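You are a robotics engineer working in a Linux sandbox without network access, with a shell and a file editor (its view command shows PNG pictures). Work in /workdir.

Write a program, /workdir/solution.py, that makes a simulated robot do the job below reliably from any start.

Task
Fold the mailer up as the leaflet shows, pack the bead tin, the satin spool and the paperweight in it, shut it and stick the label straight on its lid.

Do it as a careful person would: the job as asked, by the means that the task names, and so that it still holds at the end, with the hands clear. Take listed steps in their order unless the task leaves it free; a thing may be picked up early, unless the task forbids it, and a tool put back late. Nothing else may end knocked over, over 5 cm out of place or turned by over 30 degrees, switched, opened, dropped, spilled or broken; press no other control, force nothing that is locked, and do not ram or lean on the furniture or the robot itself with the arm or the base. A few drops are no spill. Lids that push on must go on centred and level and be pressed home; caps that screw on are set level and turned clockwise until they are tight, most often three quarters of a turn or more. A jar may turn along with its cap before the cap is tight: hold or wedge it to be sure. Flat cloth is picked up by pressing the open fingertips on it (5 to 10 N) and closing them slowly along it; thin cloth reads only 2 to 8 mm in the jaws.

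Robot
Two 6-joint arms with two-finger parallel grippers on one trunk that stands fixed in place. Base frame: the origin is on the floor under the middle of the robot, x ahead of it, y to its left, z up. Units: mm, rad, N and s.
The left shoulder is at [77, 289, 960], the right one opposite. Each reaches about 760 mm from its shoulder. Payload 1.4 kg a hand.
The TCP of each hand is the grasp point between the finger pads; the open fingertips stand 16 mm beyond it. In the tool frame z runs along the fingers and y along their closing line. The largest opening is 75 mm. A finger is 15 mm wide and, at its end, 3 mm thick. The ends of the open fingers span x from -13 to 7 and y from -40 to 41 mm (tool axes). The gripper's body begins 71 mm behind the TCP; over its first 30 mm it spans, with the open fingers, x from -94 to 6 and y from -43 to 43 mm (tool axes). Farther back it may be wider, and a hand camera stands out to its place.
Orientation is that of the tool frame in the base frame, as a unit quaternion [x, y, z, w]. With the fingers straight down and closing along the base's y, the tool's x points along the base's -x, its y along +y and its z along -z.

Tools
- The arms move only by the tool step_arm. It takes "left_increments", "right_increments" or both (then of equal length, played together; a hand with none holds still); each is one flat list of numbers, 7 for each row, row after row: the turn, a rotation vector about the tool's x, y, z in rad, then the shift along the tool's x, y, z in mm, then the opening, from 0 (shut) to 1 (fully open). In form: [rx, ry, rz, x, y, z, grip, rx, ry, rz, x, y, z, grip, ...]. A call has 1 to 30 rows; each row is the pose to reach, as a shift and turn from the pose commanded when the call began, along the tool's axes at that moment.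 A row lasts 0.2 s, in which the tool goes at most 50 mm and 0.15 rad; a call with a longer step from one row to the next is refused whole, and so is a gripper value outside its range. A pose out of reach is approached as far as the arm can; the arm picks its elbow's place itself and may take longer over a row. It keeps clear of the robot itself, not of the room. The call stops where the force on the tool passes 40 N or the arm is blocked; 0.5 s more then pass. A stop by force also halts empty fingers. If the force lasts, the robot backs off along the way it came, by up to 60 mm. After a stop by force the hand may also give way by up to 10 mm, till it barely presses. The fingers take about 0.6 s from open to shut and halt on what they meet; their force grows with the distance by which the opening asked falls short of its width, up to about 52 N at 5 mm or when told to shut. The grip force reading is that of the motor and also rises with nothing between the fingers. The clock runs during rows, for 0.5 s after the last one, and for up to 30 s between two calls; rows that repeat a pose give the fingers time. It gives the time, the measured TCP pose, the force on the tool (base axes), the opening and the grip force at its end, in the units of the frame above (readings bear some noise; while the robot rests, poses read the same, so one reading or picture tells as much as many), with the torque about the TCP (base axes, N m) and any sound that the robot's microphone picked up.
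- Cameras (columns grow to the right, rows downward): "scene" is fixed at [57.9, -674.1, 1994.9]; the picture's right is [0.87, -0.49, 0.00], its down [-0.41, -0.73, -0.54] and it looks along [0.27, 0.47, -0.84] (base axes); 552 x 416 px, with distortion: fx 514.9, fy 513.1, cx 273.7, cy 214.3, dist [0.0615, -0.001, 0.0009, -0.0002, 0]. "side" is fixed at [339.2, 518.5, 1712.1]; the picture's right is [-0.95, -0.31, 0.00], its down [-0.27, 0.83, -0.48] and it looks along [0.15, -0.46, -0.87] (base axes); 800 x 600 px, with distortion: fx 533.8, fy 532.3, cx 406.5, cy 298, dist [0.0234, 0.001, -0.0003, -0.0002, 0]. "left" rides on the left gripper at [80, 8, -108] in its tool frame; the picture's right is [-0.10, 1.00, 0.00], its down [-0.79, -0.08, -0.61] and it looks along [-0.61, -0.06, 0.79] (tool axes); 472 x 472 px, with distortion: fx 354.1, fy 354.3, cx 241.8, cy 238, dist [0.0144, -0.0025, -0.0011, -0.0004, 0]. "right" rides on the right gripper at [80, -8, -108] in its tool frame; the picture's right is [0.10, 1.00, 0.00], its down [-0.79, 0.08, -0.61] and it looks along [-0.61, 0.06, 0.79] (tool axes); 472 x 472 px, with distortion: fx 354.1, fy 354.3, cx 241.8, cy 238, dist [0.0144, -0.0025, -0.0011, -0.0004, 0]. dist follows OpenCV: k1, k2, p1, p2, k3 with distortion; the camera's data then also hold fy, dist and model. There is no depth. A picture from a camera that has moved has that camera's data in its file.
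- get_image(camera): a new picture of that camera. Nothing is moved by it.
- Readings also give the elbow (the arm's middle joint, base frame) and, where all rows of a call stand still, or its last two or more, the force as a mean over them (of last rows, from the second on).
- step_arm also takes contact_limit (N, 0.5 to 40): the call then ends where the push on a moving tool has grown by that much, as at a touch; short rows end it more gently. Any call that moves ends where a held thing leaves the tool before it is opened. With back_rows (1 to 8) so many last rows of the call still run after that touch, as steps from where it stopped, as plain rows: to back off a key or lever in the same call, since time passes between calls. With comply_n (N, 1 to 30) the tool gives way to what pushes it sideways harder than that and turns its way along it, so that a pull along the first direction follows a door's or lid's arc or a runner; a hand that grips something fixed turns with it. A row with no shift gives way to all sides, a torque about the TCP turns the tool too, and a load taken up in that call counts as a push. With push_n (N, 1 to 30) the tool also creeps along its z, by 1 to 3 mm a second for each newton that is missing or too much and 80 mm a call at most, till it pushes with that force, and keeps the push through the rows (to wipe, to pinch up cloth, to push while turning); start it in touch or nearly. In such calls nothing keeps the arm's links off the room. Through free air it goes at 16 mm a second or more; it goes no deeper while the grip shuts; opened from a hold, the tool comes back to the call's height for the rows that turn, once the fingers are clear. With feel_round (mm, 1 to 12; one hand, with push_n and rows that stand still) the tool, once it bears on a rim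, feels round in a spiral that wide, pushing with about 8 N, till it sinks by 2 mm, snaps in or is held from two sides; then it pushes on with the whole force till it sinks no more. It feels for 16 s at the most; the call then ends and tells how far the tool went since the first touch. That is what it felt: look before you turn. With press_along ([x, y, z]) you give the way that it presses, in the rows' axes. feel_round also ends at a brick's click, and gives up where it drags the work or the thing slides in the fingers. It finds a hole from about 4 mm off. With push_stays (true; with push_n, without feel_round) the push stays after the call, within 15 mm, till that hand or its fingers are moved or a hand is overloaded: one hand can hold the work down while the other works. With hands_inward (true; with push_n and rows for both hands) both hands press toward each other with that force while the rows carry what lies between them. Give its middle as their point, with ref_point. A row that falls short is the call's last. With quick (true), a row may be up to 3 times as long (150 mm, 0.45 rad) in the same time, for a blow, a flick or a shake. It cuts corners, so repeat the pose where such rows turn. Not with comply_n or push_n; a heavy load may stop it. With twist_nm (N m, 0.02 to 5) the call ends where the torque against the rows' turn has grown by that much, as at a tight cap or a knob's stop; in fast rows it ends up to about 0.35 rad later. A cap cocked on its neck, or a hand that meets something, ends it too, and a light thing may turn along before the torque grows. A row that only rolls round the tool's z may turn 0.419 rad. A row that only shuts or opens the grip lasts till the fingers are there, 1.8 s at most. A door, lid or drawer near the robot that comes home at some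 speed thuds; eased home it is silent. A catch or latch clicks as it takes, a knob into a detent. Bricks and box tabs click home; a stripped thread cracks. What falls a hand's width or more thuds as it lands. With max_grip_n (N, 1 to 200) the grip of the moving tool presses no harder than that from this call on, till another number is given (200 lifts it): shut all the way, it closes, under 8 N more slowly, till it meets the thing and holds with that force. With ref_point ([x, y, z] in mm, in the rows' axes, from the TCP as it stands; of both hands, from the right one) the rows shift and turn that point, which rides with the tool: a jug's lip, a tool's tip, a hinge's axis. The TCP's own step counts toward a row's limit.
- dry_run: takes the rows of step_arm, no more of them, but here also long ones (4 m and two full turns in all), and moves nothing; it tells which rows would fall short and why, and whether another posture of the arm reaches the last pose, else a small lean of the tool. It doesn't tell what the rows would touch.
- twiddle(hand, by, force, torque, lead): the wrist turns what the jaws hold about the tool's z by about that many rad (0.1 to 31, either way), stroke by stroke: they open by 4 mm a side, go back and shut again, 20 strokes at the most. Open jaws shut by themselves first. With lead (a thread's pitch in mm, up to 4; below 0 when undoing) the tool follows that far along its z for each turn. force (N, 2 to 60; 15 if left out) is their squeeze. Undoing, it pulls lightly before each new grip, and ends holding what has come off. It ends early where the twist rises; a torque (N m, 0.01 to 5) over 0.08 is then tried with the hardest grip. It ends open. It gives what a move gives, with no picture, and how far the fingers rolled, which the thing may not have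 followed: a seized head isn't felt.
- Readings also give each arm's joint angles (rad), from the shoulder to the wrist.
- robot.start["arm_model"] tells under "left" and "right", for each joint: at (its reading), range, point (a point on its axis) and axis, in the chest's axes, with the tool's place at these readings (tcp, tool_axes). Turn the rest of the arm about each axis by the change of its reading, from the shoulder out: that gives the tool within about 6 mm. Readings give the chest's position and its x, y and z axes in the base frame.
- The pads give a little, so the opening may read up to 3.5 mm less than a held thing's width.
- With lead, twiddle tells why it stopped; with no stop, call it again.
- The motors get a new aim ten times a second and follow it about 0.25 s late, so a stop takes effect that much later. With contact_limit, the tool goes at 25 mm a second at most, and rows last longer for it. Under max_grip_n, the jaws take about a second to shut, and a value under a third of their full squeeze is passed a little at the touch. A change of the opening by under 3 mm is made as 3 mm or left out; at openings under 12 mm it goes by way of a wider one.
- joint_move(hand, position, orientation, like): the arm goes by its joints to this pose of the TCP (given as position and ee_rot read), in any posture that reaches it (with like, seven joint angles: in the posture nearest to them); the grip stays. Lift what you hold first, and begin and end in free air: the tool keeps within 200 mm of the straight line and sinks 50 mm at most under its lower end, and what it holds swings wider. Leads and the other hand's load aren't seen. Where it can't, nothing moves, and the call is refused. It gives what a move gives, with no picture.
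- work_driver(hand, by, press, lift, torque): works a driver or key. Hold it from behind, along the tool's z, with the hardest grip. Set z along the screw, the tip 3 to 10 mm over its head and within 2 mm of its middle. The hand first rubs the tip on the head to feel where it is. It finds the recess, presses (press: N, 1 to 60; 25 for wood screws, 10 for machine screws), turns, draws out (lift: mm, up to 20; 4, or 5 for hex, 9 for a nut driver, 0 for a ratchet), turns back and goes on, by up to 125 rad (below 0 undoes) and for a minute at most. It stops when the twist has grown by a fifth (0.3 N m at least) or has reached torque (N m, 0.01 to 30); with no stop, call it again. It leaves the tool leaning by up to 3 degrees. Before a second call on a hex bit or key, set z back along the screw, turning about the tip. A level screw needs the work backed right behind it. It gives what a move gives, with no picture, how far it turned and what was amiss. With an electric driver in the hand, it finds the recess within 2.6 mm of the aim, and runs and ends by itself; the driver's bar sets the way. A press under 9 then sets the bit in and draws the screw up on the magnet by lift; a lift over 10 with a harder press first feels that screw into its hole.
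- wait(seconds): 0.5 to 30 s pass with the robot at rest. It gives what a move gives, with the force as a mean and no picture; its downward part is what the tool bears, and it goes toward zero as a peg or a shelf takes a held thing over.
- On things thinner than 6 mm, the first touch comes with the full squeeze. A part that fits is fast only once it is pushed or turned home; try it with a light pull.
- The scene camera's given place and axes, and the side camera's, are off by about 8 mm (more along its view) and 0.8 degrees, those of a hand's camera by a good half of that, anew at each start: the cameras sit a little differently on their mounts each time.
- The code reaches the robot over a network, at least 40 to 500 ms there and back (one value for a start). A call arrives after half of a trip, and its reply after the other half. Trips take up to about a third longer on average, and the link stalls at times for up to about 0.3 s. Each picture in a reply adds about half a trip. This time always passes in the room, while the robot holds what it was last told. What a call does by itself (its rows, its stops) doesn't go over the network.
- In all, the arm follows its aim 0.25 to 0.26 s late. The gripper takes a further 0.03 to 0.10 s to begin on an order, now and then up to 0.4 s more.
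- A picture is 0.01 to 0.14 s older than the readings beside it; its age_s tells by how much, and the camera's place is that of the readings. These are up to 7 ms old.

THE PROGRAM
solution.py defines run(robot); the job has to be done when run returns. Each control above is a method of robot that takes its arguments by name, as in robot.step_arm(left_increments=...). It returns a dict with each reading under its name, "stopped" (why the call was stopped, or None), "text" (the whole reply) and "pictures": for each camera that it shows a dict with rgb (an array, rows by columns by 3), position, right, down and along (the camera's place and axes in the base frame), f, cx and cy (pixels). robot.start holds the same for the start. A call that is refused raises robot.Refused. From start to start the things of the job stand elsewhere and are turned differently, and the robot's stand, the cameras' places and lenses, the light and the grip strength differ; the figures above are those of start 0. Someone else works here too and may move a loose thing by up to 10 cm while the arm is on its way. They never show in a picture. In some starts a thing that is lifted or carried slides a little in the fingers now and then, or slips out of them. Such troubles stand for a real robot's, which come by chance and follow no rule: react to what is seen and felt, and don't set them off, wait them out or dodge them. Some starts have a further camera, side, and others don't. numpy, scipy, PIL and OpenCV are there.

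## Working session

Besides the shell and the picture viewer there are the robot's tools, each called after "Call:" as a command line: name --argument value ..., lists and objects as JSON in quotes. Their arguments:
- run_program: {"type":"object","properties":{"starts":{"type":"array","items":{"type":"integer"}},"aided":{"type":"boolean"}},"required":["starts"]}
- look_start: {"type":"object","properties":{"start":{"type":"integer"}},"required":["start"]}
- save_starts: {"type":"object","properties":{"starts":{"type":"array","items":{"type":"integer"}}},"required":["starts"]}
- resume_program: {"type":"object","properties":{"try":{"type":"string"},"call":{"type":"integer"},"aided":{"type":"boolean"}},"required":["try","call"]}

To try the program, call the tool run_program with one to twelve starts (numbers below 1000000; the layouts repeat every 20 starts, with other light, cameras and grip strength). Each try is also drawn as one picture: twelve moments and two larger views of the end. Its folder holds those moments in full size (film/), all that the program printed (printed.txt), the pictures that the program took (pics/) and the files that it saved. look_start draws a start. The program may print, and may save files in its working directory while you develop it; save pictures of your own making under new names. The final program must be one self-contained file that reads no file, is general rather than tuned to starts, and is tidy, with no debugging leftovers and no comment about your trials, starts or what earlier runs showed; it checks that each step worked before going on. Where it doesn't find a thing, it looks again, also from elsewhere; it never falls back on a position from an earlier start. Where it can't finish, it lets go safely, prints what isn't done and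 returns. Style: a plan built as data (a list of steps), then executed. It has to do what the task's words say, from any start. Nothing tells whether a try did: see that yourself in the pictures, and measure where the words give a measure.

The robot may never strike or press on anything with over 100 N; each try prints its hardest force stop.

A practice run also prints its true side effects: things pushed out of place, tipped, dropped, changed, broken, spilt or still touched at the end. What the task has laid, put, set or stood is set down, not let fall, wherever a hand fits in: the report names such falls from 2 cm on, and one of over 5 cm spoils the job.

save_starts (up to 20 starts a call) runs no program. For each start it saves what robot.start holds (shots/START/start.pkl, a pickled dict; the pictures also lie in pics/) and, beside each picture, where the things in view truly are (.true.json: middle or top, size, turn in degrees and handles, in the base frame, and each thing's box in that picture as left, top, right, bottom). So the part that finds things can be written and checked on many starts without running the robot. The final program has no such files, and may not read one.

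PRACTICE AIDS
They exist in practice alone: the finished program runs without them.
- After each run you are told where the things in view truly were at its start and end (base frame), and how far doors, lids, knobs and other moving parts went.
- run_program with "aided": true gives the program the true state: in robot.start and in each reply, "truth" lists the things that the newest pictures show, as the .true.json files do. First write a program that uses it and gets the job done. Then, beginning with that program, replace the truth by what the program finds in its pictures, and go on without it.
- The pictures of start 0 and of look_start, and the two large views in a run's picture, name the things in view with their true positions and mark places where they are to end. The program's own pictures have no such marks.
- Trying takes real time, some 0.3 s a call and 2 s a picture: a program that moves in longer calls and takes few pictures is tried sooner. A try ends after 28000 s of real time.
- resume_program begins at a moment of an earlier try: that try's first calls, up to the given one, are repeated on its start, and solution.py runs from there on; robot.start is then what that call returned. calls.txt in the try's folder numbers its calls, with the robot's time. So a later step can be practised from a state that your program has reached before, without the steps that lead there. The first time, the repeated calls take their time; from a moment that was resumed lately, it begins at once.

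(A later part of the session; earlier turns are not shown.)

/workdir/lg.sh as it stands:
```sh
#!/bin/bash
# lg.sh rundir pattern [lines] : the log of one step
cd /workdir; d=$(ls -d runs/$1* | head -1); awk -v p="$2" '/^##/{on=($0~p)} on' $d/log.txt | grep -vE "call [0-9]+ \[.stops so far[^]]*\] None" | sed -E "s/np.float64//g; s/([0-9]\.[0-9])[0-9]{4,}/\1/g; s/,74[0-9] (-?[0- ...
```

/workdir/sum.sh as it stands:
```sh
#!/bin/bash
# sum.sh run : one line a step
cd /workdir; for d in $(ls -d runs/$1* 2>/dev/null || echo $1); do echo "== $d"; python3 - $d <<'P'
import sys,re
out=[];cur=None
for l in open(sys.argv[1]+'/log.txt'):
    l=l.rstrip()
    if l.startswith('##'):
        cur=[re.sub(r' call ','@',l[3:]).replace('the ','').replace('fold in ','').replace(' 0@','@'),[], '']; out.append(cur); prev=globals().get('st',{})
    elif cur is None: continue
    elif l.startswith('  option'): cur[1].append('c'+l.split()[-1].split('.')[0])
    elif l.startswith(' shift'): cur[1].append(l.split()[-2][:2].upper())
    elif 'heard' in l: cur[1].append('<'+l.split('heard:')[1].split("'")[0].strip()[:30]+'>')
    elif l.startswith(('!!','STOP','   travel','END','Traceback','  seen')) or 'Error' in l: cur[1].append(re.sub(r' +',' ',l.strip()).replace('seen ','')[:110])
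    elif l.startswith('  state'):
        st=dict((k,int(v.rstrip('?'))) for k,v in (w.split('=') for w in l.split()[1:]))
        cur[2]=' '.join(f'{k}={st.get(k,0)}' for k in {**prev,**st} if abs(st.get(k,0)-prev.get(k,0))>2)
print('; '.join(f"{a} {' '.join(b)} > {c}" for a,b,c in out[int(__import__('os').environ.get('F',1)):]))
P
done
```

```bash
cd /workdir; for s in 35 45 33 39 36; do ./sum.sh 091_start$s | sed 's/.*left front ear@/lfe@/' | cut -c1-520; done
```

```text
== runs/091_start35
lfe@431 c2 > Lfe=87; crease right side@455 c10 > Rwt=-5 Riw=34; square back wall@473 c6 > bw=90 Rwt=14 Riw=14; square front wall@490 c1 > fw=85; roll right side@506 c6 DR > bw=69 Rwt=50 Riw=53 Rlidwg=55 Row=51; square back wall 1@564 c1 > bw=86 Row=44 Riw=56 Rlidwg=21; roll right side 1@580 cinf c14 c1 DR > bw=82 Row=51 Riw=53; roll right side 2@628 c18 c17 c18 c0 > ; square back wall 2@664 c0 DR > bw=86 Rlidwg=20; roll right side 3@694 c23 c10 c0 DR > bw=83; roll right side 4@741 c17 c17 c0 STOP could not roll the
== runs/091_start45
lfe@417 c5 > Lfe=91; crease right side@440 c2 > Riw=34; square back wall@459 c1 > bw=91 Row=3 Rwt=-4; square front wall@477 c0 > fw=91 Liw=0 Row=0; roll right side@494 c18 c18 c10 c20 c23 c23 c7 DR > bw=69 Rfe=91 Rwt=49 Riw=49 Rlidwg=57 Row=50; square back wall 1@552 c8 travel right 3 other arm 70 > bw=86 Row=43 Rwt=52 Riw=55 Rlidwg=22; roll right side 1@569 c25 c25 c10 cinf c13 c17 c4 > bw=83 Row=50 Rwt=49 Riw=49; roll right side 2@602 c12 c11 c14 c0 DR > Rwt=52 Riw=53; roll right side 3@649 c10 c13 c13 c0 Rfe!88 
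== runs/091_start33
lfe@417 c13 c3 SL > fw=80 Lfe=86; crease right side@461 c5 > ; crease right side 1@479 c7 > Riw=35; square back wall@499 c3 > bw=90; square front wall@514 c0 > fw=85; roll right side@532 c13 c7 DR > bw=74 Riw=54 Rlidwg=55 Row=51 Rwt=50; square back wall 1@590 c0 > bw=85 Row=44 Riw=57 Rlidwg=24; roll right side 1@609 c26 c2 DR > Row=51 Rwt=52 Riw=54; roll right side 2@661 c19 c1 > ; square back wall 2@695 c0 DR > bw=86 Rwt=49; roll right side 3@728 c26 c2 DR > bw=83 Rbe=91 Rwt=52; roll right side 4@776 c1 STOP could
== runs/091_start39
lfe@456 c4 > Lfe=90; crease right side@480 cinf c11 DR > fw=83 Rwt=-3 Riw=35; square back wall@513 c5 > bw=92; square front wall@528 c0 > fw=86; roll right side@546 c1 > Rwt=57 Riw=58 Row=51; roll right side 1@586 c7 > fw=81 bw=87 Rwt=50 Riw=52; square front wall 1@623 c0 > fw=86; roll right side 2@641 c0 DR > ; roll right side 3@690 c0 > ; roll right side 4@723 c0 DR STOP could not roll the right side > 
== runs/091_start36
lfe@399 c6 > fw=83 Lfe=89 Rfe=91; crease right side@421 c11 > Riw=36; square front wall@438 c0 > fw=89; roll right side@456 c8 DR > Riw=58 Row=51 Rwt=58; roll right side 1@508 c5 > bw=85 Rwt=39 Riw=40; square back wall@539 c6 > bw=92; roll right side 2@552 c11 c12 c2 DR > bw=89 Rwt=46 Riw=48; roll right side 3@601 c8 DR > Rwt=42 Riw=42; roll right side 4@646 c3 DR STOP could not roll the right side > 
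```

```bash
cd /workdir && for s in 35 45 33 39 36; do echo "= $s"; ./lg.sh 091_start$s 'roll the right side 0' 60 | grep -E "^[0-9]|pin (l|r)|shift" | grep -v "pinched\|dragged" | tail -9 | cut -c1-175; done
```

```text
= 35
532 [54, 25] r at[-7. -141.5 90.9] err[4. -9. -1.5] felt[0.2 4.1 -2. ] op36.3 | M398,10 -10 Riw=10.5 Rwt=46.3 Row=47.5 Rlidwg=45.8
543 [91, 86] r at[-9.3 -78. 32.1] err[1.2 5.9 7.8] felt[1.7 2.7 -4.7] op21.3 | M398,10 -9 Riw=116.8 Rwt=42.5 Rfe=91.1 Row=89.8 Rbe=89.4 bw=68.0
544 pinch r at[-7.7 -83.9 31.9] err[2.8 -0. 7.6] felt[1.1 1.2 -3.3] op9.2 | M399,10 -9 Riw=125.5 Rwt=51.5 Rfe=90.0
546 rock r at[-5.4 -74.7 36.9] err[1.8 1.1 2.8] felt[-0. 0.2 -0.8] op30.4 | M399,10 -9 Riw=108.5 Rwt=39.7
547 rock r at[-5. -73.9 36.7] err[0.5 0.8 -0.2] felt[-0.6 -0.4 -3.2] op30.3 | M399,10 -9 
548 rock r at[-4.8 -73.5 36.7] err[0.1 0.5 -0.1] felt[-0.9 -0.4 -2.3] op30.6 | M399,10 -9 
549 rock r at[-4.1 -72.6 35.7] err[0.7 0.8 -1. ] felt[-0.8 -0.3 -5.7] op31.1 | M399,10 -9 Riw=109.5
550 rock r at[-4. -72. 34.6] err[0.2 0.6 -1.1] felt[-0.9 -0.5 -5.4] op31.9 | M399,10 -9 Rwt=38.4
553 off | M395,4,743 -11 t1 Riw=70.0 Rwt=34.3 Row=51.7 Rbe=88.3 Rlidwg=55.3 Low=1.7
= 45
520 [60, 25] r at[-6.7 -135.8 95.3] err[7.3 -15.2 -0.2] felt[-0.6 4.1 -0.6] op39.5 | M399,69 20 Riw=9.5 Rwt=50.5 Row=48.9 Rlidwg=54.3
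531 [91, 86] r at[-6.9 -78.5 32.9] err[2.7 10.6 11.8] felt[3.8 1.8 -6.8] op18.5 | M400,69 20 Rfe=89.6 Riw=118.9 Rwt=43.7 bw=68.7 Rbe=89.5 Row=90.0
532 pinch r at[-6. -84.3 32.1] err[3.6 4.8 11. ] felt[3.2 0.4 -6. ] op8.4 | M400,69 20 Riw=125.3 Rwt=52.6 Rlidwg=57.1
534 rock r at[-3.9 -75.1 38.7] err[1.8 3.5 4.9] felt[0.4 -0.2 -1.2] op28.8 | M400,69 20 Riw=108.5 Rwt=39.7
535 rock r at[-2.6 -72.9 39.1] err[1.3 2.2 0.4] felt[-1. -0.4 -2.9] op28.8 | M400,69 20 
536 rock r at[-1.7 -72.5 39.5] err[0.9 0.4 0.5] felt[-1.2 -0.2 -2.4] op29.2 | M400,69 20 Rwt=38.7
537 rock r at[-0.5 -71.6 38.8] err[1.1 0.9 -0.8] felt[-2.1 -0.5 -4.1] op29.4 | M400,69 20 Riw=110.2
538 rock r at[0. -71.4 37. ] err[0.5 0.2 -1.7] felt[-2. -0.4 -4.2] op30.2 | M401,69 20 Rwt=37.6
541 off | M395,52,747 18 t4 Low=4.0 Rfe=88.6 Riw=71.9 Rwt=34.6 Rbe=87.2 Row=59.0
= 33
558 [59, 27] r at[-7.5 -134.3 91.4] err[5.2 -13.8 -3.7] felt[-0.2 4.5 -1.9] op42.0 | M384,152 -10 Riw=13.3 Rwt=55.4 Row=47.5 Rlidwg=60.9
569 [91, 86] r at[-9.4 -80.2 33.1] err[-1.3 0.5 13.8] felt[1.3 3.4 -3.5] op19.0 | M384,152 -10 Riw=117.4 Rwt=44.6 Row=89.9 Rbe=89.5 Rlidwg=58.8
570 pinch r at[-8.7 -83.9 33.3] err[-0.6 -3.2 14. ] felt[1.5 2.1 -3.5] op9.1 | M384,152 -10 Riw=124.6 Rwt=52.4
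572 rock r at[-5.5 -75.1 38.3] err[0.9 1.4 3.2] felt[-0.4 -0.3 -0.3] op29.8 | M385,152 -10 Rfe=89.8 Riw=108.4 Rwt=39.1
573 rock r at[-6.7 -73.8 38.3] err[-1.2 1.4 0. ] felt[-0.2 -0.6 -3.4] op29.8 | M385,152 -10 
574 rock r at[-6.5 -74.1 36.9] err[0.2 -0.3 -1.4] felt[-0.6 -0.6 -2.7] op29.8 | M385,152 -10 Riw=109.4 bw=72.2
575 rock r at[-6.5 -73.6 35. ] err[0. 0.4 -1.9] felt[-0.5 -0.7 -6. ] op30.0 | M385,152 -10 Rwt=40.8
576 rock r at[-7.4 -73.6 32.2] err[-0.9 -0. -2.8] felt[-0.3 -0.4 -6.1] op30.2 | M385,152 -10 Riw=110.5 bw=73.2
579 off | M383,150 -11 Riw=70.5 Rwt=34.5 Row=51.6 Low=0.9 Rbe=87.3 Rlidwg=56.2
= 39
552 [2, 11] r at[-4.5 -218.5 6.8] err[0.5 -2.7 2.7] felt[0.3 2.3 -2.2] op14.1 | M401,212 -9 
567 [91, 86] r at[-9.8 -79.7 31.3] err[0.1 4.1 9.5] felt[0.6 2.5 -2.7] op16.5 | M402,213 -8 Rwt=78.9 Row=90.4 Riw=88.2 Rbe=90.8
568 pinch r at[-8.8 -83. 32. ] err[1.1 0.9 10.2] felt[0.8 1.3 -2.5] op8.7 | M402,213 -8 Rfe=89.5 Rwt=69.5 Riw=110.6 Rbe=89.5 fw=85.8
570 rock r at[-9.6 -83.4 35.6] err[-0.7 -0.4 3.5] felt[0.2 0.4 -0.9] op8.6 | M402,213,744 -8 t3 Low=0.9 Rwt=68.5 Riw=111.5 fw=88.4
571 rock r at[-10.6 -82.1 35.7] err[-1. 1.3 0.1] felt[0. -0. -3.9] op8.6 | M402,213,743 -8 t2 Rwt=67.2 Riw=112.8
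572 rock r at[-11. -82. 35.4] err[-0.3 0.1 -0.2] felt[-0.2 -0. -3.8] op8.6 | M402,213,743 -9 t2 
573 rock r at[-11. -81.2 34.2] err[-0. 0.9 -1.3] felt[-0.9 -0.7 -4.1] op8.6 | M402,213 -9 Rwt=65.1 Riw=114.8 fw=86.4
574 rock r at[-8.7 -82.1 33. ] err[2.3 -0.9 -1.2] felt[0.1 0.1 -8. ] op8.6 | M402,213 -9 
577 off | M402,213 -9 Rfe=87.4 Rwt=52.4 Row=51.9 Riw=64.2 Rbe=88.0
= 36
475 [3, 10] r at[-14.2 -217. 6.5] err[-1.2 -1.2 1.9] felt[0.3 1. -1.5] op13.7 | M403,13 -10 
490 [91, 86] r at[-25.9 -80. 30.9] err[-1. 4.9 4.5] felt[0.9 2. -3.2] op16.2 | M404,13 -10 Rfe=91.5 Row=90.4 Rbe=90.7 Riw=90.0 Rwt=77.8
491 pinch r at[-24.9 -83.3 31.5] err[0. 1.5 5.1] felt[1.1 0.7 -3.5] op8.6 | M404,13 -10 Rfe=89.6 Rbe=89.6 Riw=112.0 Rwt=68.0
493 rock r at[-23.9 -83.9 32.1] err[1. -0.4 0.6] felt[-0.3 0.2 -0.1] op8.6 | M404,13 -10 Riw=112.9 Rwt=67.1
494 rock r at[-23.3 -83.4 32.1] err[0.6 0.5 0. ] felt[-0.3 -0. -4.1] op8.6 | M404,13 -10 
495 rock r at[-23.6 -83.3 31.4] err[-0.3 0. -0.7] felt[-0.5 -0.3 -2.5] op8.6 | M404,13 -10 
496 rock r at[-22.7 -83.1 30.5] err[0.8 0.3 -0.9] felt[-0.3 -0.2 -6.9] op8.6 | M404,13 -10 fw=88.6
497 rock r at[-22.6 -83.1 29.7] err[0.1 0. -0.8] felt[-0.6 -0.4 -5.6] op8.6 | M404,13 -10 Riw=111.3 Rwt=68.7
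500 off | M404,13 -10 Row=51.8 Rbe=87.4 Riw=63.2 Rwt=53.5
```

```bash
cd /workdir; ls; wc -l src/*.py; cat src/60_fold.py
```

```text
__pycache__
build.sh
calib1.py
calib2.py
chk.sh
dev
fitshape.py
hin.py
last.sh
lg.sh
ov.py
pics
runs
shots
solution.py
src
src_old1
start0
sum.sh
t1.py
t2.py
t3.py
t4.py
v
   107 src/10_geom.py
    91 src/15_cam.py
   284 src/20_arm.py
    99 src/30_blank.py
   136 src/32_model.py
    87 src/34_find.py
   134 src/36_see.py
    21 src/40_job.py
   181 src/45_look.py
   176 src/50_moves.py
   109 src/55_shift.py
   394 src/60_fold.py
    66 src/70_pack.py
    55 src/75_lid.py
    65 src/78_label.py
   116 src/80_plan.py
    12 src/90_run.py
  2133 total

    # ------------------------------------------------------------ ways to fold

    def follow(self, arm, keys, step=4.0):
        """Play a stroke; the other hand, if it pins the mailer, braces against it."""
        rows = {arm: arm.line(*[stop for key in keys for stop in (key.opening, key.press, key.pose)], step=step)}
        if self.down:
            holder = self.other(arm)
            rows[holder], pose = [], holder.goal
            for q, _, wrench in rows[arm]:
                brace = self.bracing(pose, self.down, Key(Pose(arm.true_chain(q)[0]), 0, Press(wrench[:3])))
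                rows[holder].append((holder.aim, holder.grip, brace.wrench(pose)))
        try:
            self.play(rows)
        except Slipped:
            self.follow(arm, keys[-1:] * 3)

    def pin(self, arm, key, down):
        """Hold the mailer down with the fingertips."""
        self.travel(arm, key.backed(45).pose, key.opening)
        self.move(arm, key.backed(8).pose, step=10)
        if key.pinch:
            self.move(arm, key.pose, key.pose, 0.0, *[key.pose] * 4, step=4)
        self.move(arm, key.pose, Press(-down * Z), key.pose, key.pose, step=3)
        self.holder, self.down = arm.name, down

    def unpin(self, arm, key):
        if key.pinch:
            self.move(arm, Press(), arm.goal, arm.goal, key.opening, *[arm.goal] * 3)
        self.move(arm, Press(), arm.goal, arm.goal.shifted(6 * Z), arm.goal.shifted(-45 * arm.goal.R[:, 2]), step=8)
        self.holder, self.down = None, 0

    def catch_key(self, name, along, length, R, angle, out=0.0, up=0.0, squeeze=0.0, down=0.0, lift=0.0):
        """The outer fingertip of the open hand against a panel's far edge. R is given in the crease's frame."""
        crease, opening = self.crease(name, along), 24.0
        corner = vec(-6 * np.sign(R[2, 0]) * min(1, 7 * abs(R[2, 0])), opening / 2 * np.sign(R[0, 1]), 0)
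        radial = vec(cosd(angle), 0, sind(angle))
        edge = length * radial + vec(out, 0, up - CARD / 2 + 2.7 * abs(R[2, 1]))
        force = lift * np.cross(radial, Y) - squeeze * radial - down * Z
        return Key(crease * Pose(edge - R @ corner, R), opening, Press(crease.R @ force, corner), {name: angle})

    def touch_keys(self, name, spot, Rs, opening, finger, angles, moment=0.0, about=None):
        """For each of these turns of the hand, the Key with a fingertip (0: both) at a spot of a panel, where it touches
        the face or its rim, and presses so as to turn the crease named by about. A moment below 0 is one on the inner face."""
        poses = panel_poses(self.box, {**self.angles, **angles})
        panel, crease = poses[name], poses[PANELS[about or name][0]] * CREASES[about or name]
        way = np.copysign(1, moment)
        panel = panel * Pose((0, 0, CARD * (way < 0)), np.diag([1, 1, way]))
        points, directions = np.hstack([finger_edges(opening, side) for side in ((finger,) if finger else (-1, 1))])
        face = COVER if name == "lid" and self.angles["tuck"] < 20 else PANELS[name][3]
        tip, outline, each = vec(0, opening / 2 * finger, 0), Slab(Pose(), face, -99, 99), np.arange(len(Rs))
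        local = vec(*spot, 0) + (points - tip) @ Rs.swapaxes(1, 2) @ panel.R
        beyond = local[..., :2] @ outline.normals.T - outline.offsets
        heights = np.where(beyond.max(axis=2) <= 0, local[..., 2], -1000)
        first, near = heights.argmax(axis=1), heights > heights.max(axis=1, keepdims=True) - 0.3
        places, at = panel((*spot, 0)) - np.outer(heights[each, first], panel.R[:, 2]) - Rs @ tip, near @ points / near.sum(axis=1)[:, None]
        places[:, 2] = np.maximum(places[:, 2], TABLE - (Rs[:, 2] @ points.T).min(axis=1))
        rims = np.cross(Z, outline.normals[beyond[each, first].argmax(axis=1)] @ np.eye(2, 3)) @ panel.R.T
        across = unit(np.cross(rims, (Rs @ directions[first, :, None])[..., 0]))
        normals = np.where(points[first, 2:] < 0, across * np.sign(across @ panel.R[:, 2:]), panel.R[:, 2])
        levers = way * np.cross(places + (Rs @ at[..., None])[..., 0] - crease.p, crease.R[:, 1])
        slants = np.degrees(np.arccos(np.clip((normals * unit(levers)).sum(axis=1), -1, 1)))
        ways = unit(normals + 0.22 * unit(levers))
        forces = ways * abs(moment) / np.maximum((ways * levers).sum(axis=1), 0.4 * np.linalg.norm(levers, axis=1))[:, None]
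        return [Key(Pose(p, R), opening, Press(f, a), angles, slant) for p, R, f, a, slant in zip(places, Rs, forces, at, slants)]

    def best_turns(self, arm, stages, touching, finger, other_rows, depth):
        """From Keys for each stage of a stroke, choose one a stage: with room, square to the panel, and turning little."""
        totals, paths, last = None, None, None
        for keys in stages:
            keys = [key for key in keys if key.slant < 58 and key.press.at[2] > -depth and key.pose((0, 0, -85))[2] > TABLE + 25]
            rows, joints = self.key_rows(arm, keys) if keys else ([], np.zeros(0))
            fit = np.nonzero(joints > 0.08)[0]
            if not len(fit):
                return np.inf, None
            keys, rows = [keys[i] for i in fit], [rows[i] for i in fit]
            room = np.min([120 * joints[fit], *self.room(arm, rows, keys[0].angles, touching, other_rows, finger).values()], axis=0)
            costs = np.maximum(0, 22 - room) ** 2 / 12 + [max(0, key.slant - 15) ** 2 / 90 + (key.press.at[2] / 12) ** 2 for key in keys]
            q = np.array([row[0] for row in rows])
            if paths is None:
                totals, paths = costs, [[key] for key in keys]
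            else:
                change = (((q[:, None] - last)[..., 3:] / 0.3) ** 2).sum(axis=2)
                both = totals + change + 0.1 * change ** 2
                totals, paths = costs + both.min(axis=1), [paths[i] + [key] for i, key in zip(both.argmin(axis=1), keys)]
            last = q
        return totals.min() / len(stages), paths[totals.argmin()]

    def push_keys(self, arm, name, spot, about, peak, grip, bends, touching, other_rows):
        """A stroke that folds a crease up to the peak and lets it spring back: (cost, keys). Panels between bend under load."""
        start = self.angles[about]
        moment = strength(about) * (1 if peak > start else -0.4)

        def keys_at(Rs, a, load):
            angles = {about: a, **bends(a, load)}
            return self.touch_keys(name, spot, Rs, *grip, angles, float(load) * moment, about)

        radius = CREASES[about].inv()((*spot, 0))[0]
        angles = self.to_and_fro(start, peak, max(7, np.degrees(10 / radius)))
        marks = np.linspace(min(angles)[0], max(angles)[0], 3 + int(abs(peak - start) / (20 if "back ear" in name else 28)))
        loads = np.interp(marks, *np.transpose(sorted(angles[:np.argmax([load for _, load in angles]) + 1])))
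        cost, path = self.best_turns(arm, [keys_at(self.box.R @ HANDS, *state) for state in zip(marks, loads)], touching, grip[1], other_rows, 15 if "ear" in name else 32)
        if path is None:
            return cost, None
        joints = arm.posture([key.pose for key in path])[0].T
        keys = [keys_at(arm.true_chain(vec(*[np.interp(a, marks, q) for q in joints]))[1][None], a, load)[0] for a, load in angles]
        keys[[a for a, _ in angles].index(peak)].peak = True
        keys = [keys[0].backed(30), *keys, keys[-1].backed(30)]
        return cost + max(0, 8 - self.rate(arm, keys, touching)[0]) ** 2 / 12, keys

    def push(self, places, about, peak, pin_spots, grips=((0, 0),), bends=lambda a, load: {}, also=(), dwell=0, down=14.0):
        """Fold a crease by pushing at one of these (arm, panel, spot), while the other hand pins the mailer."""
        tried = [(*self.push_keys(arm, name, spot, about, peak, grip, bends, [name, *also], []), arm, name, spot, grip)
                 for arm, name, spot in places for grip in grips]
        best = (np.inf,)
        for cost, keys, arm, name, spot, grip in sorted(tried, key=lambda t: t[0])[:6]:
            if cost + 2 < best[0]:
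                holder = self.other(arm)
                score, pin = self.best_pin(holder, pin_spots, down, keys)
                if pin and score < 8:
                    cost, keys = self.push_keys(arm, name, spot, about, peak, grip, bends, [name, *also], self.key_rows(holder, [pin])[0])
                    score, pin = self.best_pin(holder, pin_spots, down, keys) if keys else (-np.inf, None)
                best = min(best, (cost + max(0, 16 - score) ** 2 / 20, arm, keys, pin, name, grip, score), key=lambda b: b[0])
        LOG('  push', about, round(peak), [round(t[0], 1) for t in tried], best[0], best[4:], best[0] < 99 and (best[1].name, self.rate(best[1], best[2], [best[4], *also]), 'slant', [round(k.slant) for k in best[2][2::3]]))
        return best[0], lambda: self.perform(*best[1:4], down, dwell)

    def stroke(self, options, touching, spots, down=14.0, at_peak=None):
        """Of these (arm, keys), play the one that leaves most room, while the other hand pins the mailer at one of the spots."""
        rated = sorted(((*self.rate(arm, keys, touching), i) for i, (arm, keys) in enumerate(options)), key=lambda r: -min(r[0], 16) + 0.01 * r[2])
        best = (-np.inf,)
        for room, what, i in rated[:5]:
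            if min(room, 16) > best[0] + 2 and room > -20:
                arm, keys = options[i]
                score, pin = self.best_pin(self.other(arm), spots, down, keys)
                best = max(best, (min(room, score, 16), i, pin, room, what), key=lambda b: b[0])
        LOG('  stroke', touching, best[:2], best[3:], [(round(r[0]), r[1], r[2]) for r in rated[:6]])
        return 16 - best[0], lambda: self.perform(*options[best[1]], best[2], down, at_peak=at_peak)

    def enter(self, arm, keys):
        """Begin a stroke. If it begins by catching an edge, do that till the edge stays on the fingertip. Tells which Key is next."""
        held = [i + 1 for i, key in enumerate(keys) if key.holds]
        for _ in range(5):
            self.travel(arm, keys[0].pose, keys[0].opening)
            if not held:
                return 1
            self.follow(arm, keys[1:held[0]]); show(self,'caught',arm)
            if np.linalg.norm(arm.pose.p - arm.goal.p) < 14:
                return held[0]
            self.move(arm, arm.goal.shifted(20 * Z), Press(), arm.goal.shifted(25 * Z), step=8)
        raise Failed("the card's edge keeps slipping off the finger")

    def track(self, arm, keys):
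        """Play a stroke a little at a time, waiting for the card, and aim off by what the fingertips miss. Tells how far off."""
        off, part = np.zeros(3), []
        for i, key in enumerate(keys):
            part.append(key)
            if len(part) < 2 and not (key.firm or key.peak):
                continue
            for _ in range(4):
                self.follow(arm, [step.aimed(off) for step in part]); (i // 2 % PARTS == 0 or key.peak or _) and show(self,str([round(v) for k,v in (key.angles or {}).items()][:2]),arm)
                miss, way = key.pose.p - arm.pose.p, unit(key.press.force)
                there, blocked = miss @ way < (2.5 if key.firm or key.peak else 6), (arm.felt - key.press.force) @ way > 9
                if blocked and not there and i > 0.7 * len(keys):
                    return off
                if not (blocked or there and key.peak):
                    off = off + 0.7 * miss
                    across = off - off @ way * way
                    off = np.clip(off @ way, -15, 40) * way + across / max(1, np.linalg.norm(across) / 14)
                if there or blocked:
                    break
                part = [key, key]
            if miss @ way > 12 and not key.peak:
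                raise Failed("the card does not give way")
            part = []
        return off

    def perform(self, arm, keys, pin, down, dwell=0, at_peak=None):
        """Pin the mailer, play a stroke with a pause at its peak, and take both hands away."""
        holder, top = self.other(arm), [key.peak for key in keys].index(True) + 1
        self.stirred |= set(keys[top - 1].angles)
        self.pin(holder, pin, down); show(self,'pin',holder)
        off = self.track(arm, keys[self.enter(arm, keys):top])
        if dwell:
            self.read(self.robot.wait(seconds=dwell))
        rest = [key.aimed(off * 0.5 ** (i + 1)) for i, key in enumerate(keys[top:])]
        if at_peak:
            at_peak(arm)
        self.follow(arm, rest, step=7); show(self,'off')
        self.angles.update({name: a if at_peak else max(self.angles[name], rest_after(a) + min(8, dwell / 2)) for name, a in keys[top - 1].angles.items()})
        self.leave(arm)
        self.unpin(holder, pin)
        self.leave(holder)

    def to_and_fro(self, start, peak, short=8.0):
        """Angles up from a little short of where a crease rests and back to short of where it will, with the share of its full load."""
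        if peak < start:
            out = [(a, np.clip((a - start) / (peak - start), 0, 1)) for a in np.linspace(start + short, peak, 6)]
            return out + out[-2:0:-1]
        rest = max(start, rest_after(peak))
        up = np.linspace(start - short if start else 0, peak, 2 + int((peak - start) / 11))
        back = np.linspace(peak, rest - short, 3 + int((peak - rest) / 14))[1:]
        return [(a, np.clip((a - start) / max(10, peak_for(start) - start), 0, 1)) for a in up] + [(a, max(0, (a - rest) / (peak - rest))) for a in back]

    def lift_keys(self, name, along, length, R, peak):
        """Catch a flat panel's far edge with a fingertip, lift it till it takes a set, and let it down again."""
        key, lift = partial(self.catch_key, name, along, length, R), strength(name) / length
        keys = [key(0, 5, 30), key(0, 5, 5), key(0, 5), key(0, 5, 0, 0, 4), key(0, 0, 0, 11, 4), key(0, 0, 0, 11, 4)]
        for a in np.arange(0, peak + 1, 7):
            keys.append(key(a, 0, 0, np.interp(a, (0, 7, 30, 60), (9, 8, 5.5, 2.5)), 0, lift * min(1, a / 14)))
            keys[-1].holds, keys[-1].peak = a == 21, a == peak
        rest = rest_after(peak)
        return keys + [key(a, 0, 0, 2) for a in np.linspace(peak, rest, 4)[1:]] + [key(rest), key(rest, 7)]

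    def around(self, keys, away):
        """A stroke with its way in from above and its way out."""
        return [keys[0].shifted(away + 30 * Z), keys[0].shifted(away), *keys, keys[-1].shifted(away), keys[-1].shifted(away + 30 * Z)]

    def astride(self, name, spot, R, angles, opening=0.0, force=(0, 0, 0)):
        """The Key with the pads either side of a panel's spot. R is given in the flat blank's frame."""
        panel = panel_poses(self.box, {**self.angles, **angles})[name]
        return Key(panel * Pose(vec(*spot, CARD / 2) - R @ PAD, R), opening, Press(panel.R @ force, PAD), angles)

    def ear_keys(self, ear, tilt):
        """Catch a flat ear's edge so that it takes a set, get the outer finger under it, and lift it to a tilt."""
        (x, y), crease, start, keys = np.sign(PANELS[ear][1]), self.crease(ear), self.angles[ear], []
        if start < 10:
            start, keys = 8, self.lift_keys(ear, 11 * x * y, 50.4, turn(Y, 10) @ hand(-90 * y), 28)
            keys[10].peak = False
        for t in np.linspace(0, 1, 6):
            a, R = start - 8 + t * (tilt + 8 - start), turn(Y, 10 + t * (80 - tilt)) @ hand(-90 * y)
            spot = CREASES[ear]((47 - 12 * t, (11 - 18 * t) * x * y, 0))[:2]
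            keys += self.touch_keys(ear, spot, (crease.R @ R)[None], 24, np.sign(R[0, 1]), {ear: a}, min(1, 2 * t) * strength(ear))
            if len(keys) == 1:
                keys = self.around(keys, 4 * crease.R[:, 0])[:3]
        return keys

    def scoop_keys(self, ear, tilt, roll, peak):
        """Slide the outer finger in under a lifted back ear, and lift the back wall with it."""
        y, axis, low = np.sign(PANELS[ear][1][1]), self.crease("back wall"), self.angles["back wall"]
        keys = self.ear_keys(ear, tilt) if low < 8 else []
        R = self.crease(ear).R @ turn(Y, 90 - tilt) @ hand(-90 * y)
        place, corner = self.box((98, y * (EAR_Y + 4), 2.7 * cosd(tilt))), vec(0, -12 * np.sign(R[2, 1]), 0)
        keys += [Key(Pose(place - R @ corner, R), 24, Press(-push * y * self.box.R[:, 1], corner), {ear: tilt}) for push in (2, 4)]
        for a, load in self.to_and_fro(0, peak)[1:]:
            raised, rolled = hinge(axis.p, -axis.R[:, 1], a), turn(-axis.R[:, 1], roll * a) @ R
            force = load * strength("back wall") / 40 * raised.R @ self.box.R @ vec(0, -0.8 * y, 1)
            keys.append(Key(Pose(raised(place) - rolled @ corner, rolled), 24, Press(force, corner), {"back wall": a, ear: tilt}))
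            keys[-1].peak = a == peak
        return keys + [keys[-1].backed(50)]

    def handle_keys(self, ear, tilt, spins, peak):
        """Pinch a lifted front ear, raise the front wall by it, and leave the ear flat again."""
        y, low, keys, gone = np.sign(PANELS[ear][1][1]), self.angles["front wall"], self.ear_keys(ear, tilt), 0

        def pinch(a, e, spin, load=0.0, opening=0.0):
            R = CREASES[ear].R @ turn(Y, 90) @ hand(-90 * y) @ turn(Y, -spin)
            force = turn(X, -y * e) @ Z * load * strength("front wall") / 41
            return self.astride(ear, (-95, y * 112), R, {"front wall": a, ear: e}, opening, force)

        near = pinch(low, tilt, spins[0], opening=14)
        keys += [near.shifted(near.pose.R[:, 1] * 5 * np.sign(near.pose.R[2, 1]))] + [pinch(low, tilt, spins[0])] * 4
        for a, load in self.to_and_fro(low, peak, -4)[1:]:
            gone = max(gone, (a - low) / (peak - low))
            keys.append(pinch(a, tilt - (tilt + 12) * gone ** 1.5, np.interp(gone, (0, 1), spins), load))
            keys[-1].peak = a == peak
        free = pinch(a, 0, spins[1], opening=20)
        return keys + [pinch(a, 0, spins[1]), free, free, free.backed(45)]

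    def start_wall(self, end):
        """Raise a flat wall part way by one of its ears."""
        ears, x = [f"{arm.name} {end} ear" for arm in self.arms], 1 if end == "back" else -1
        if end == "back":
            strokes = [partial(self.scoop_keys, tilt=tilt, roll=roll, peak=76) for tilt in (38, 32, 45) for roll in (0.6, 0.52, 0.45)]
        else:
            strokes = [partial(self.handle_keys, tilt=tilt, spins=spins, peak=100) for tilt in (48, 58) for spins in product((20, 0), (45, 60, 75, 30))]
        return self.stroke([(arm, stroke(ear)) for stroke in strokes for arm, ear in zip(self.arms, ears)], ears + [end + " wall"],
                           [(x * u, v) for u in (35, 22, 10, -10) for v in (-70, -45, -20, 0, 20, 45, 70)], 16)

    def flap_spots(self):
        return [(x, s * y) for x in (-15, 15) for y in (40, 130, 160, 185) for s in (-1, 1)]

    def wall_stroke(self, end):
        """How far to fold a wall and how long to hold it there. Folded ears would meet the floor beyond the upright."""
        return ({"front": 97, "back": 93}[end], 0) if max(self.angles[f"{side} {end} ear"] for side in SIDES) > 45 else ({"front": 152, "back": 170}[end], 13)

    def raise_front(self):
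        (peak, dwell), places = self.wall_stroke("front"), [(arm, "front wall", (-101, y)) for arm in self.arms for y in (-28, 28)]
        return self.push(places, "front wall", peak, self.flap_spots(), ((24, 1), (24, -1)), dwell=dwell, down=20)

    def lift_back(self):
        """Push at the tuck flap, as long as the lid hangs over the back wall."""
        places = [(arm, "lid", (x, arm.side * 55)) for arm in self.arms for x in (238, 250)]
        return self.push(places, "back wall", 122, self.flap_spots(), bends=lambda a, load: {"lid": self.angles["lid"] + 8 * load}, also=["tuck"])

    def raise_back(self):
        """Push at the lid's root. The lid comes to lie on the front wall, which bends it back."""
        def bends(a, load):
            root, front = HALF_X + WALL * cosd(a), self.angles["front wall"]
            over = np.degrees(np.arctan2(WALL * (sind(front) - sind(a)) + 3, -HALF_X - WALL * cosd(front) - root)) % 360
            return {"lid": min(self.angles["lid"], over - a) if a > 120 else self.angles["lid"]}

        peak, dwell = self.wall_stroke("back")
        places = [(arm, "lid", (x, arm.side * y)) for arm in self.arms for x, y in ((130, 62), (142, 62), (130, 40))]
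        return self.push(places, "back wall", peak, self.flap_spots(), bends=bends, also=["left lid wing", "right lid wing"], dwell=dwell, down=18)

    def fold_ear(self, ear):
        """Push at the ear's foot, where that does not tip its wall."""
        x, y = np.sign(PANELS[ear][1])
        return self.push([(arm, ear, (x * 67, y * 127)) for arm in self.arms], ear, 150, self.flap_spots(), dwell=4 if self.angles[ear] < 60 else 25, down=12)

    def flap_angles(self, side, outer, rolled):
        return {side + " outer wall": outer, side + " wall top": rolled / 2, side + " inner wall": rolled / 2}

    def start_side(self, side):
        """Catch a side flap's far edge and crease its inner wall."""
        s, inner = 1 if side == "left" else -1, side + " inner wall"
        strokes = [self.lift_keys(inner, along, 61.4, turn(Y, 10) @ hand(-90 * s), 77) for along in (0, -12, 12)]
        return self.stroke([(getattr(self, side), keys + [keys[-1].backed(45)]) for keys in strokes], [inner], self.flap_spots(), 16)

    def roll_keys(self, side, x, pitch):
        """Push a side flap up and over with the inner finger, and bring it down towards the outer one. A flap that has been
        rolled before and has sprung up again is stood upright by the outer finger."""
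        s, inner, outer = 1 if side == "left" else -1, side + " inner wall", side + " outer wall"
        low, bent, crease = self.angles[outer], self.angles[inner] + self.angles[side + " wall top"], self.crease(outer)
        states = [(low, bent - 10, 0), (low, bent, 0), (low, bent + 10, 0.5)] + [(a, bent + 22, 1) for a in np.linspace(low + 2, 91, 3 + int((91 - low) / 9))]
        again = bent > 75
        keys = []
        for a, b, load in states * (not again) + [(91, b, 1) for b in np.arange(172, bent + (-6 if again else 26), -8)[::-1]]:
            lean = np.interp(a + b, (45, 120, 195, 245), (34, 20, 18, 0))
            R = crease.R @ turn(Y, lean) @ hand(-90 * s) @ turn(Y, np.interp(a, (5, 70), (0, -pitch)))
            finger = -np.sign((crease.R.T @ R)[0, 1])
            spot = np.interp(a, (5, 70), (x / 2, x)), s * np.interp(a + b, (40, 70, 140, 185, 215, 270), (207, 198, 198, 207, 207, 192))
            key, = self.touch_keys(inner, spot, R[None], 0, finger, self.flap_angles(side, a, b), load * strength(outer), outer if a < 91 else inner)
            tip, reach = key.pose.p, (0.5 - crease.inv()(key.pose.p)[0]) / cosd(lean)
            key.opening = np.interp(a + b, (70, 140), (14, 60)) if a < 91 else min(72, reach + np.interp(b, (80, 100), (15, 0)))
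            key.press.at[1] += key.opening / 2 * finger
            key.pose.p = tip - R @ vec(0, key.opening / 2 * finger, 0)
            if a == 91:
                key.press.force = key.press.force * Z - 2.3 * crease.R[:, 0]
            keys.append(key)
        if again:
            keys = [Key(hinge(crease.p, crease.R[:, 1], 91 - a) * keys[0].pose, keys[0].opening, angles=self.flap_angles(side, a, bent))
                    for a in np.arange(low - 6, 88, 8)] + keys
        keys[-1].peak = True
        free = Key(keys[-1].pose.shifted(3 * crease.R[:, 0]), 26, angles=keys[-1].angles)
        return [keys[0].backed(35), keys[0].backed(15)] + keys + [free, free.shifted(45 * Z - 25 * free.pose.R[:, 2])]

    def nibble(self, arm):
        """Pinch a rolled side till its tabs are over their slots, ease off, and rock it till they click in."""
        clicks = self.clicks
        self.press_on(arm, 0.0, Press(), *[arm.goal] * 6, max_grip_n=200); show(self, 'pinch', arm)
        if arm.opening > 6:
            self.press_on(arm, 0.0, *[arm.goal] * 4, max_grip_n=4)
            for force in (0, 4, 4, 7, 7):
                if self.clicks < clicks + 2:
                    at = Pose(arm.pose.p, arm.goal.R)
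                    self.press_on(arm, Press(-force * Z), *[at * hinge(PAD, Y, a) for a in (6, -6, 6, -6, 0)], swing=3); show(self, 'rock', arm)
        self.press_on(arm, Press(), *[Pose(arm.pose.p, arm.goal.R)] * 2)
        self.press_on(arm, 14.0, *[arm.goal] * 5, max_grip_n=200)
        if self.clicks > clicks:
            self.done.add(arm.name + " tabs")

    def side_stroke(self, side, strokes):
        self.done -= {side + " tabs", side + " seated"}
        return self.stroke([(getattr(self, side), strokes(side, x, pitch)) for x in (-18, -26, -10) for pitch in (20, 26, 32)],
                           [f"{side} {name}" for name in ("inner wall", "wall top", "outer wall", "front ear", "back ear")], "front wall", 8, self.nibble)

    def roll_side(self, side):
        return self.side_stroke(side, self.roll_keys)

    def pinch_keys(self, side, x, pitch):
        """Come down astride a side that is rolled, but whose tabs are not in."""
        R = self.box.R @ turn(Z, 90 * SIDES[side]) @ hand(-90 * SIDES[side]) @ turn(Y, -pitch)
        key = Key(Pose(self.box((x, SIDES[side] * 84, 30)), R), 30, angles=self.flap_angles(side, 90, 180))
        keys = [key.backed(60), key.backed(40), key.backed(20), key, key.backed(0), key.backed(60)]
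        key.peak = True
        return keys

    def pinch_side(self, side):
        return self.side_stroke(side, self.pinch_keys)

    def seat(self, side):
        """Press on a rolled side, so that its tabs go all the way into their slots."""
        def press():
            at = self.reach(arm, key); show(self, 'seat', arm)
            self.move(arm, *[stop for force in (6, 12, 18, 18) for stop in (Press(-force * Z), *[at.pose] * 5)]); show(self, 'seated', arm)
            self.unpin(arm, at); show(self, 'off')
            self.leave(arm)
            self.done.add(side + " seated")

        keys = [(arm, Key(self.box * Pose((x, SIDES[side] * 82, WALL + CARD + 1), hand(yaw) @ turn(X, lean)), 0), abs(lean) / 5 + abs(x) / 10)
                for arm in self.arms for x in (0, -15, -28) for yaw in (-90, -70, 70, 90) for lean in (-12, 0, 12)]
        cost, arm, key = self.best_key(keys, [f"{side} {name}" for name in ("wall top", "inner wall", "outer wall", "front ear", "back ear")])
        return cost, press
```

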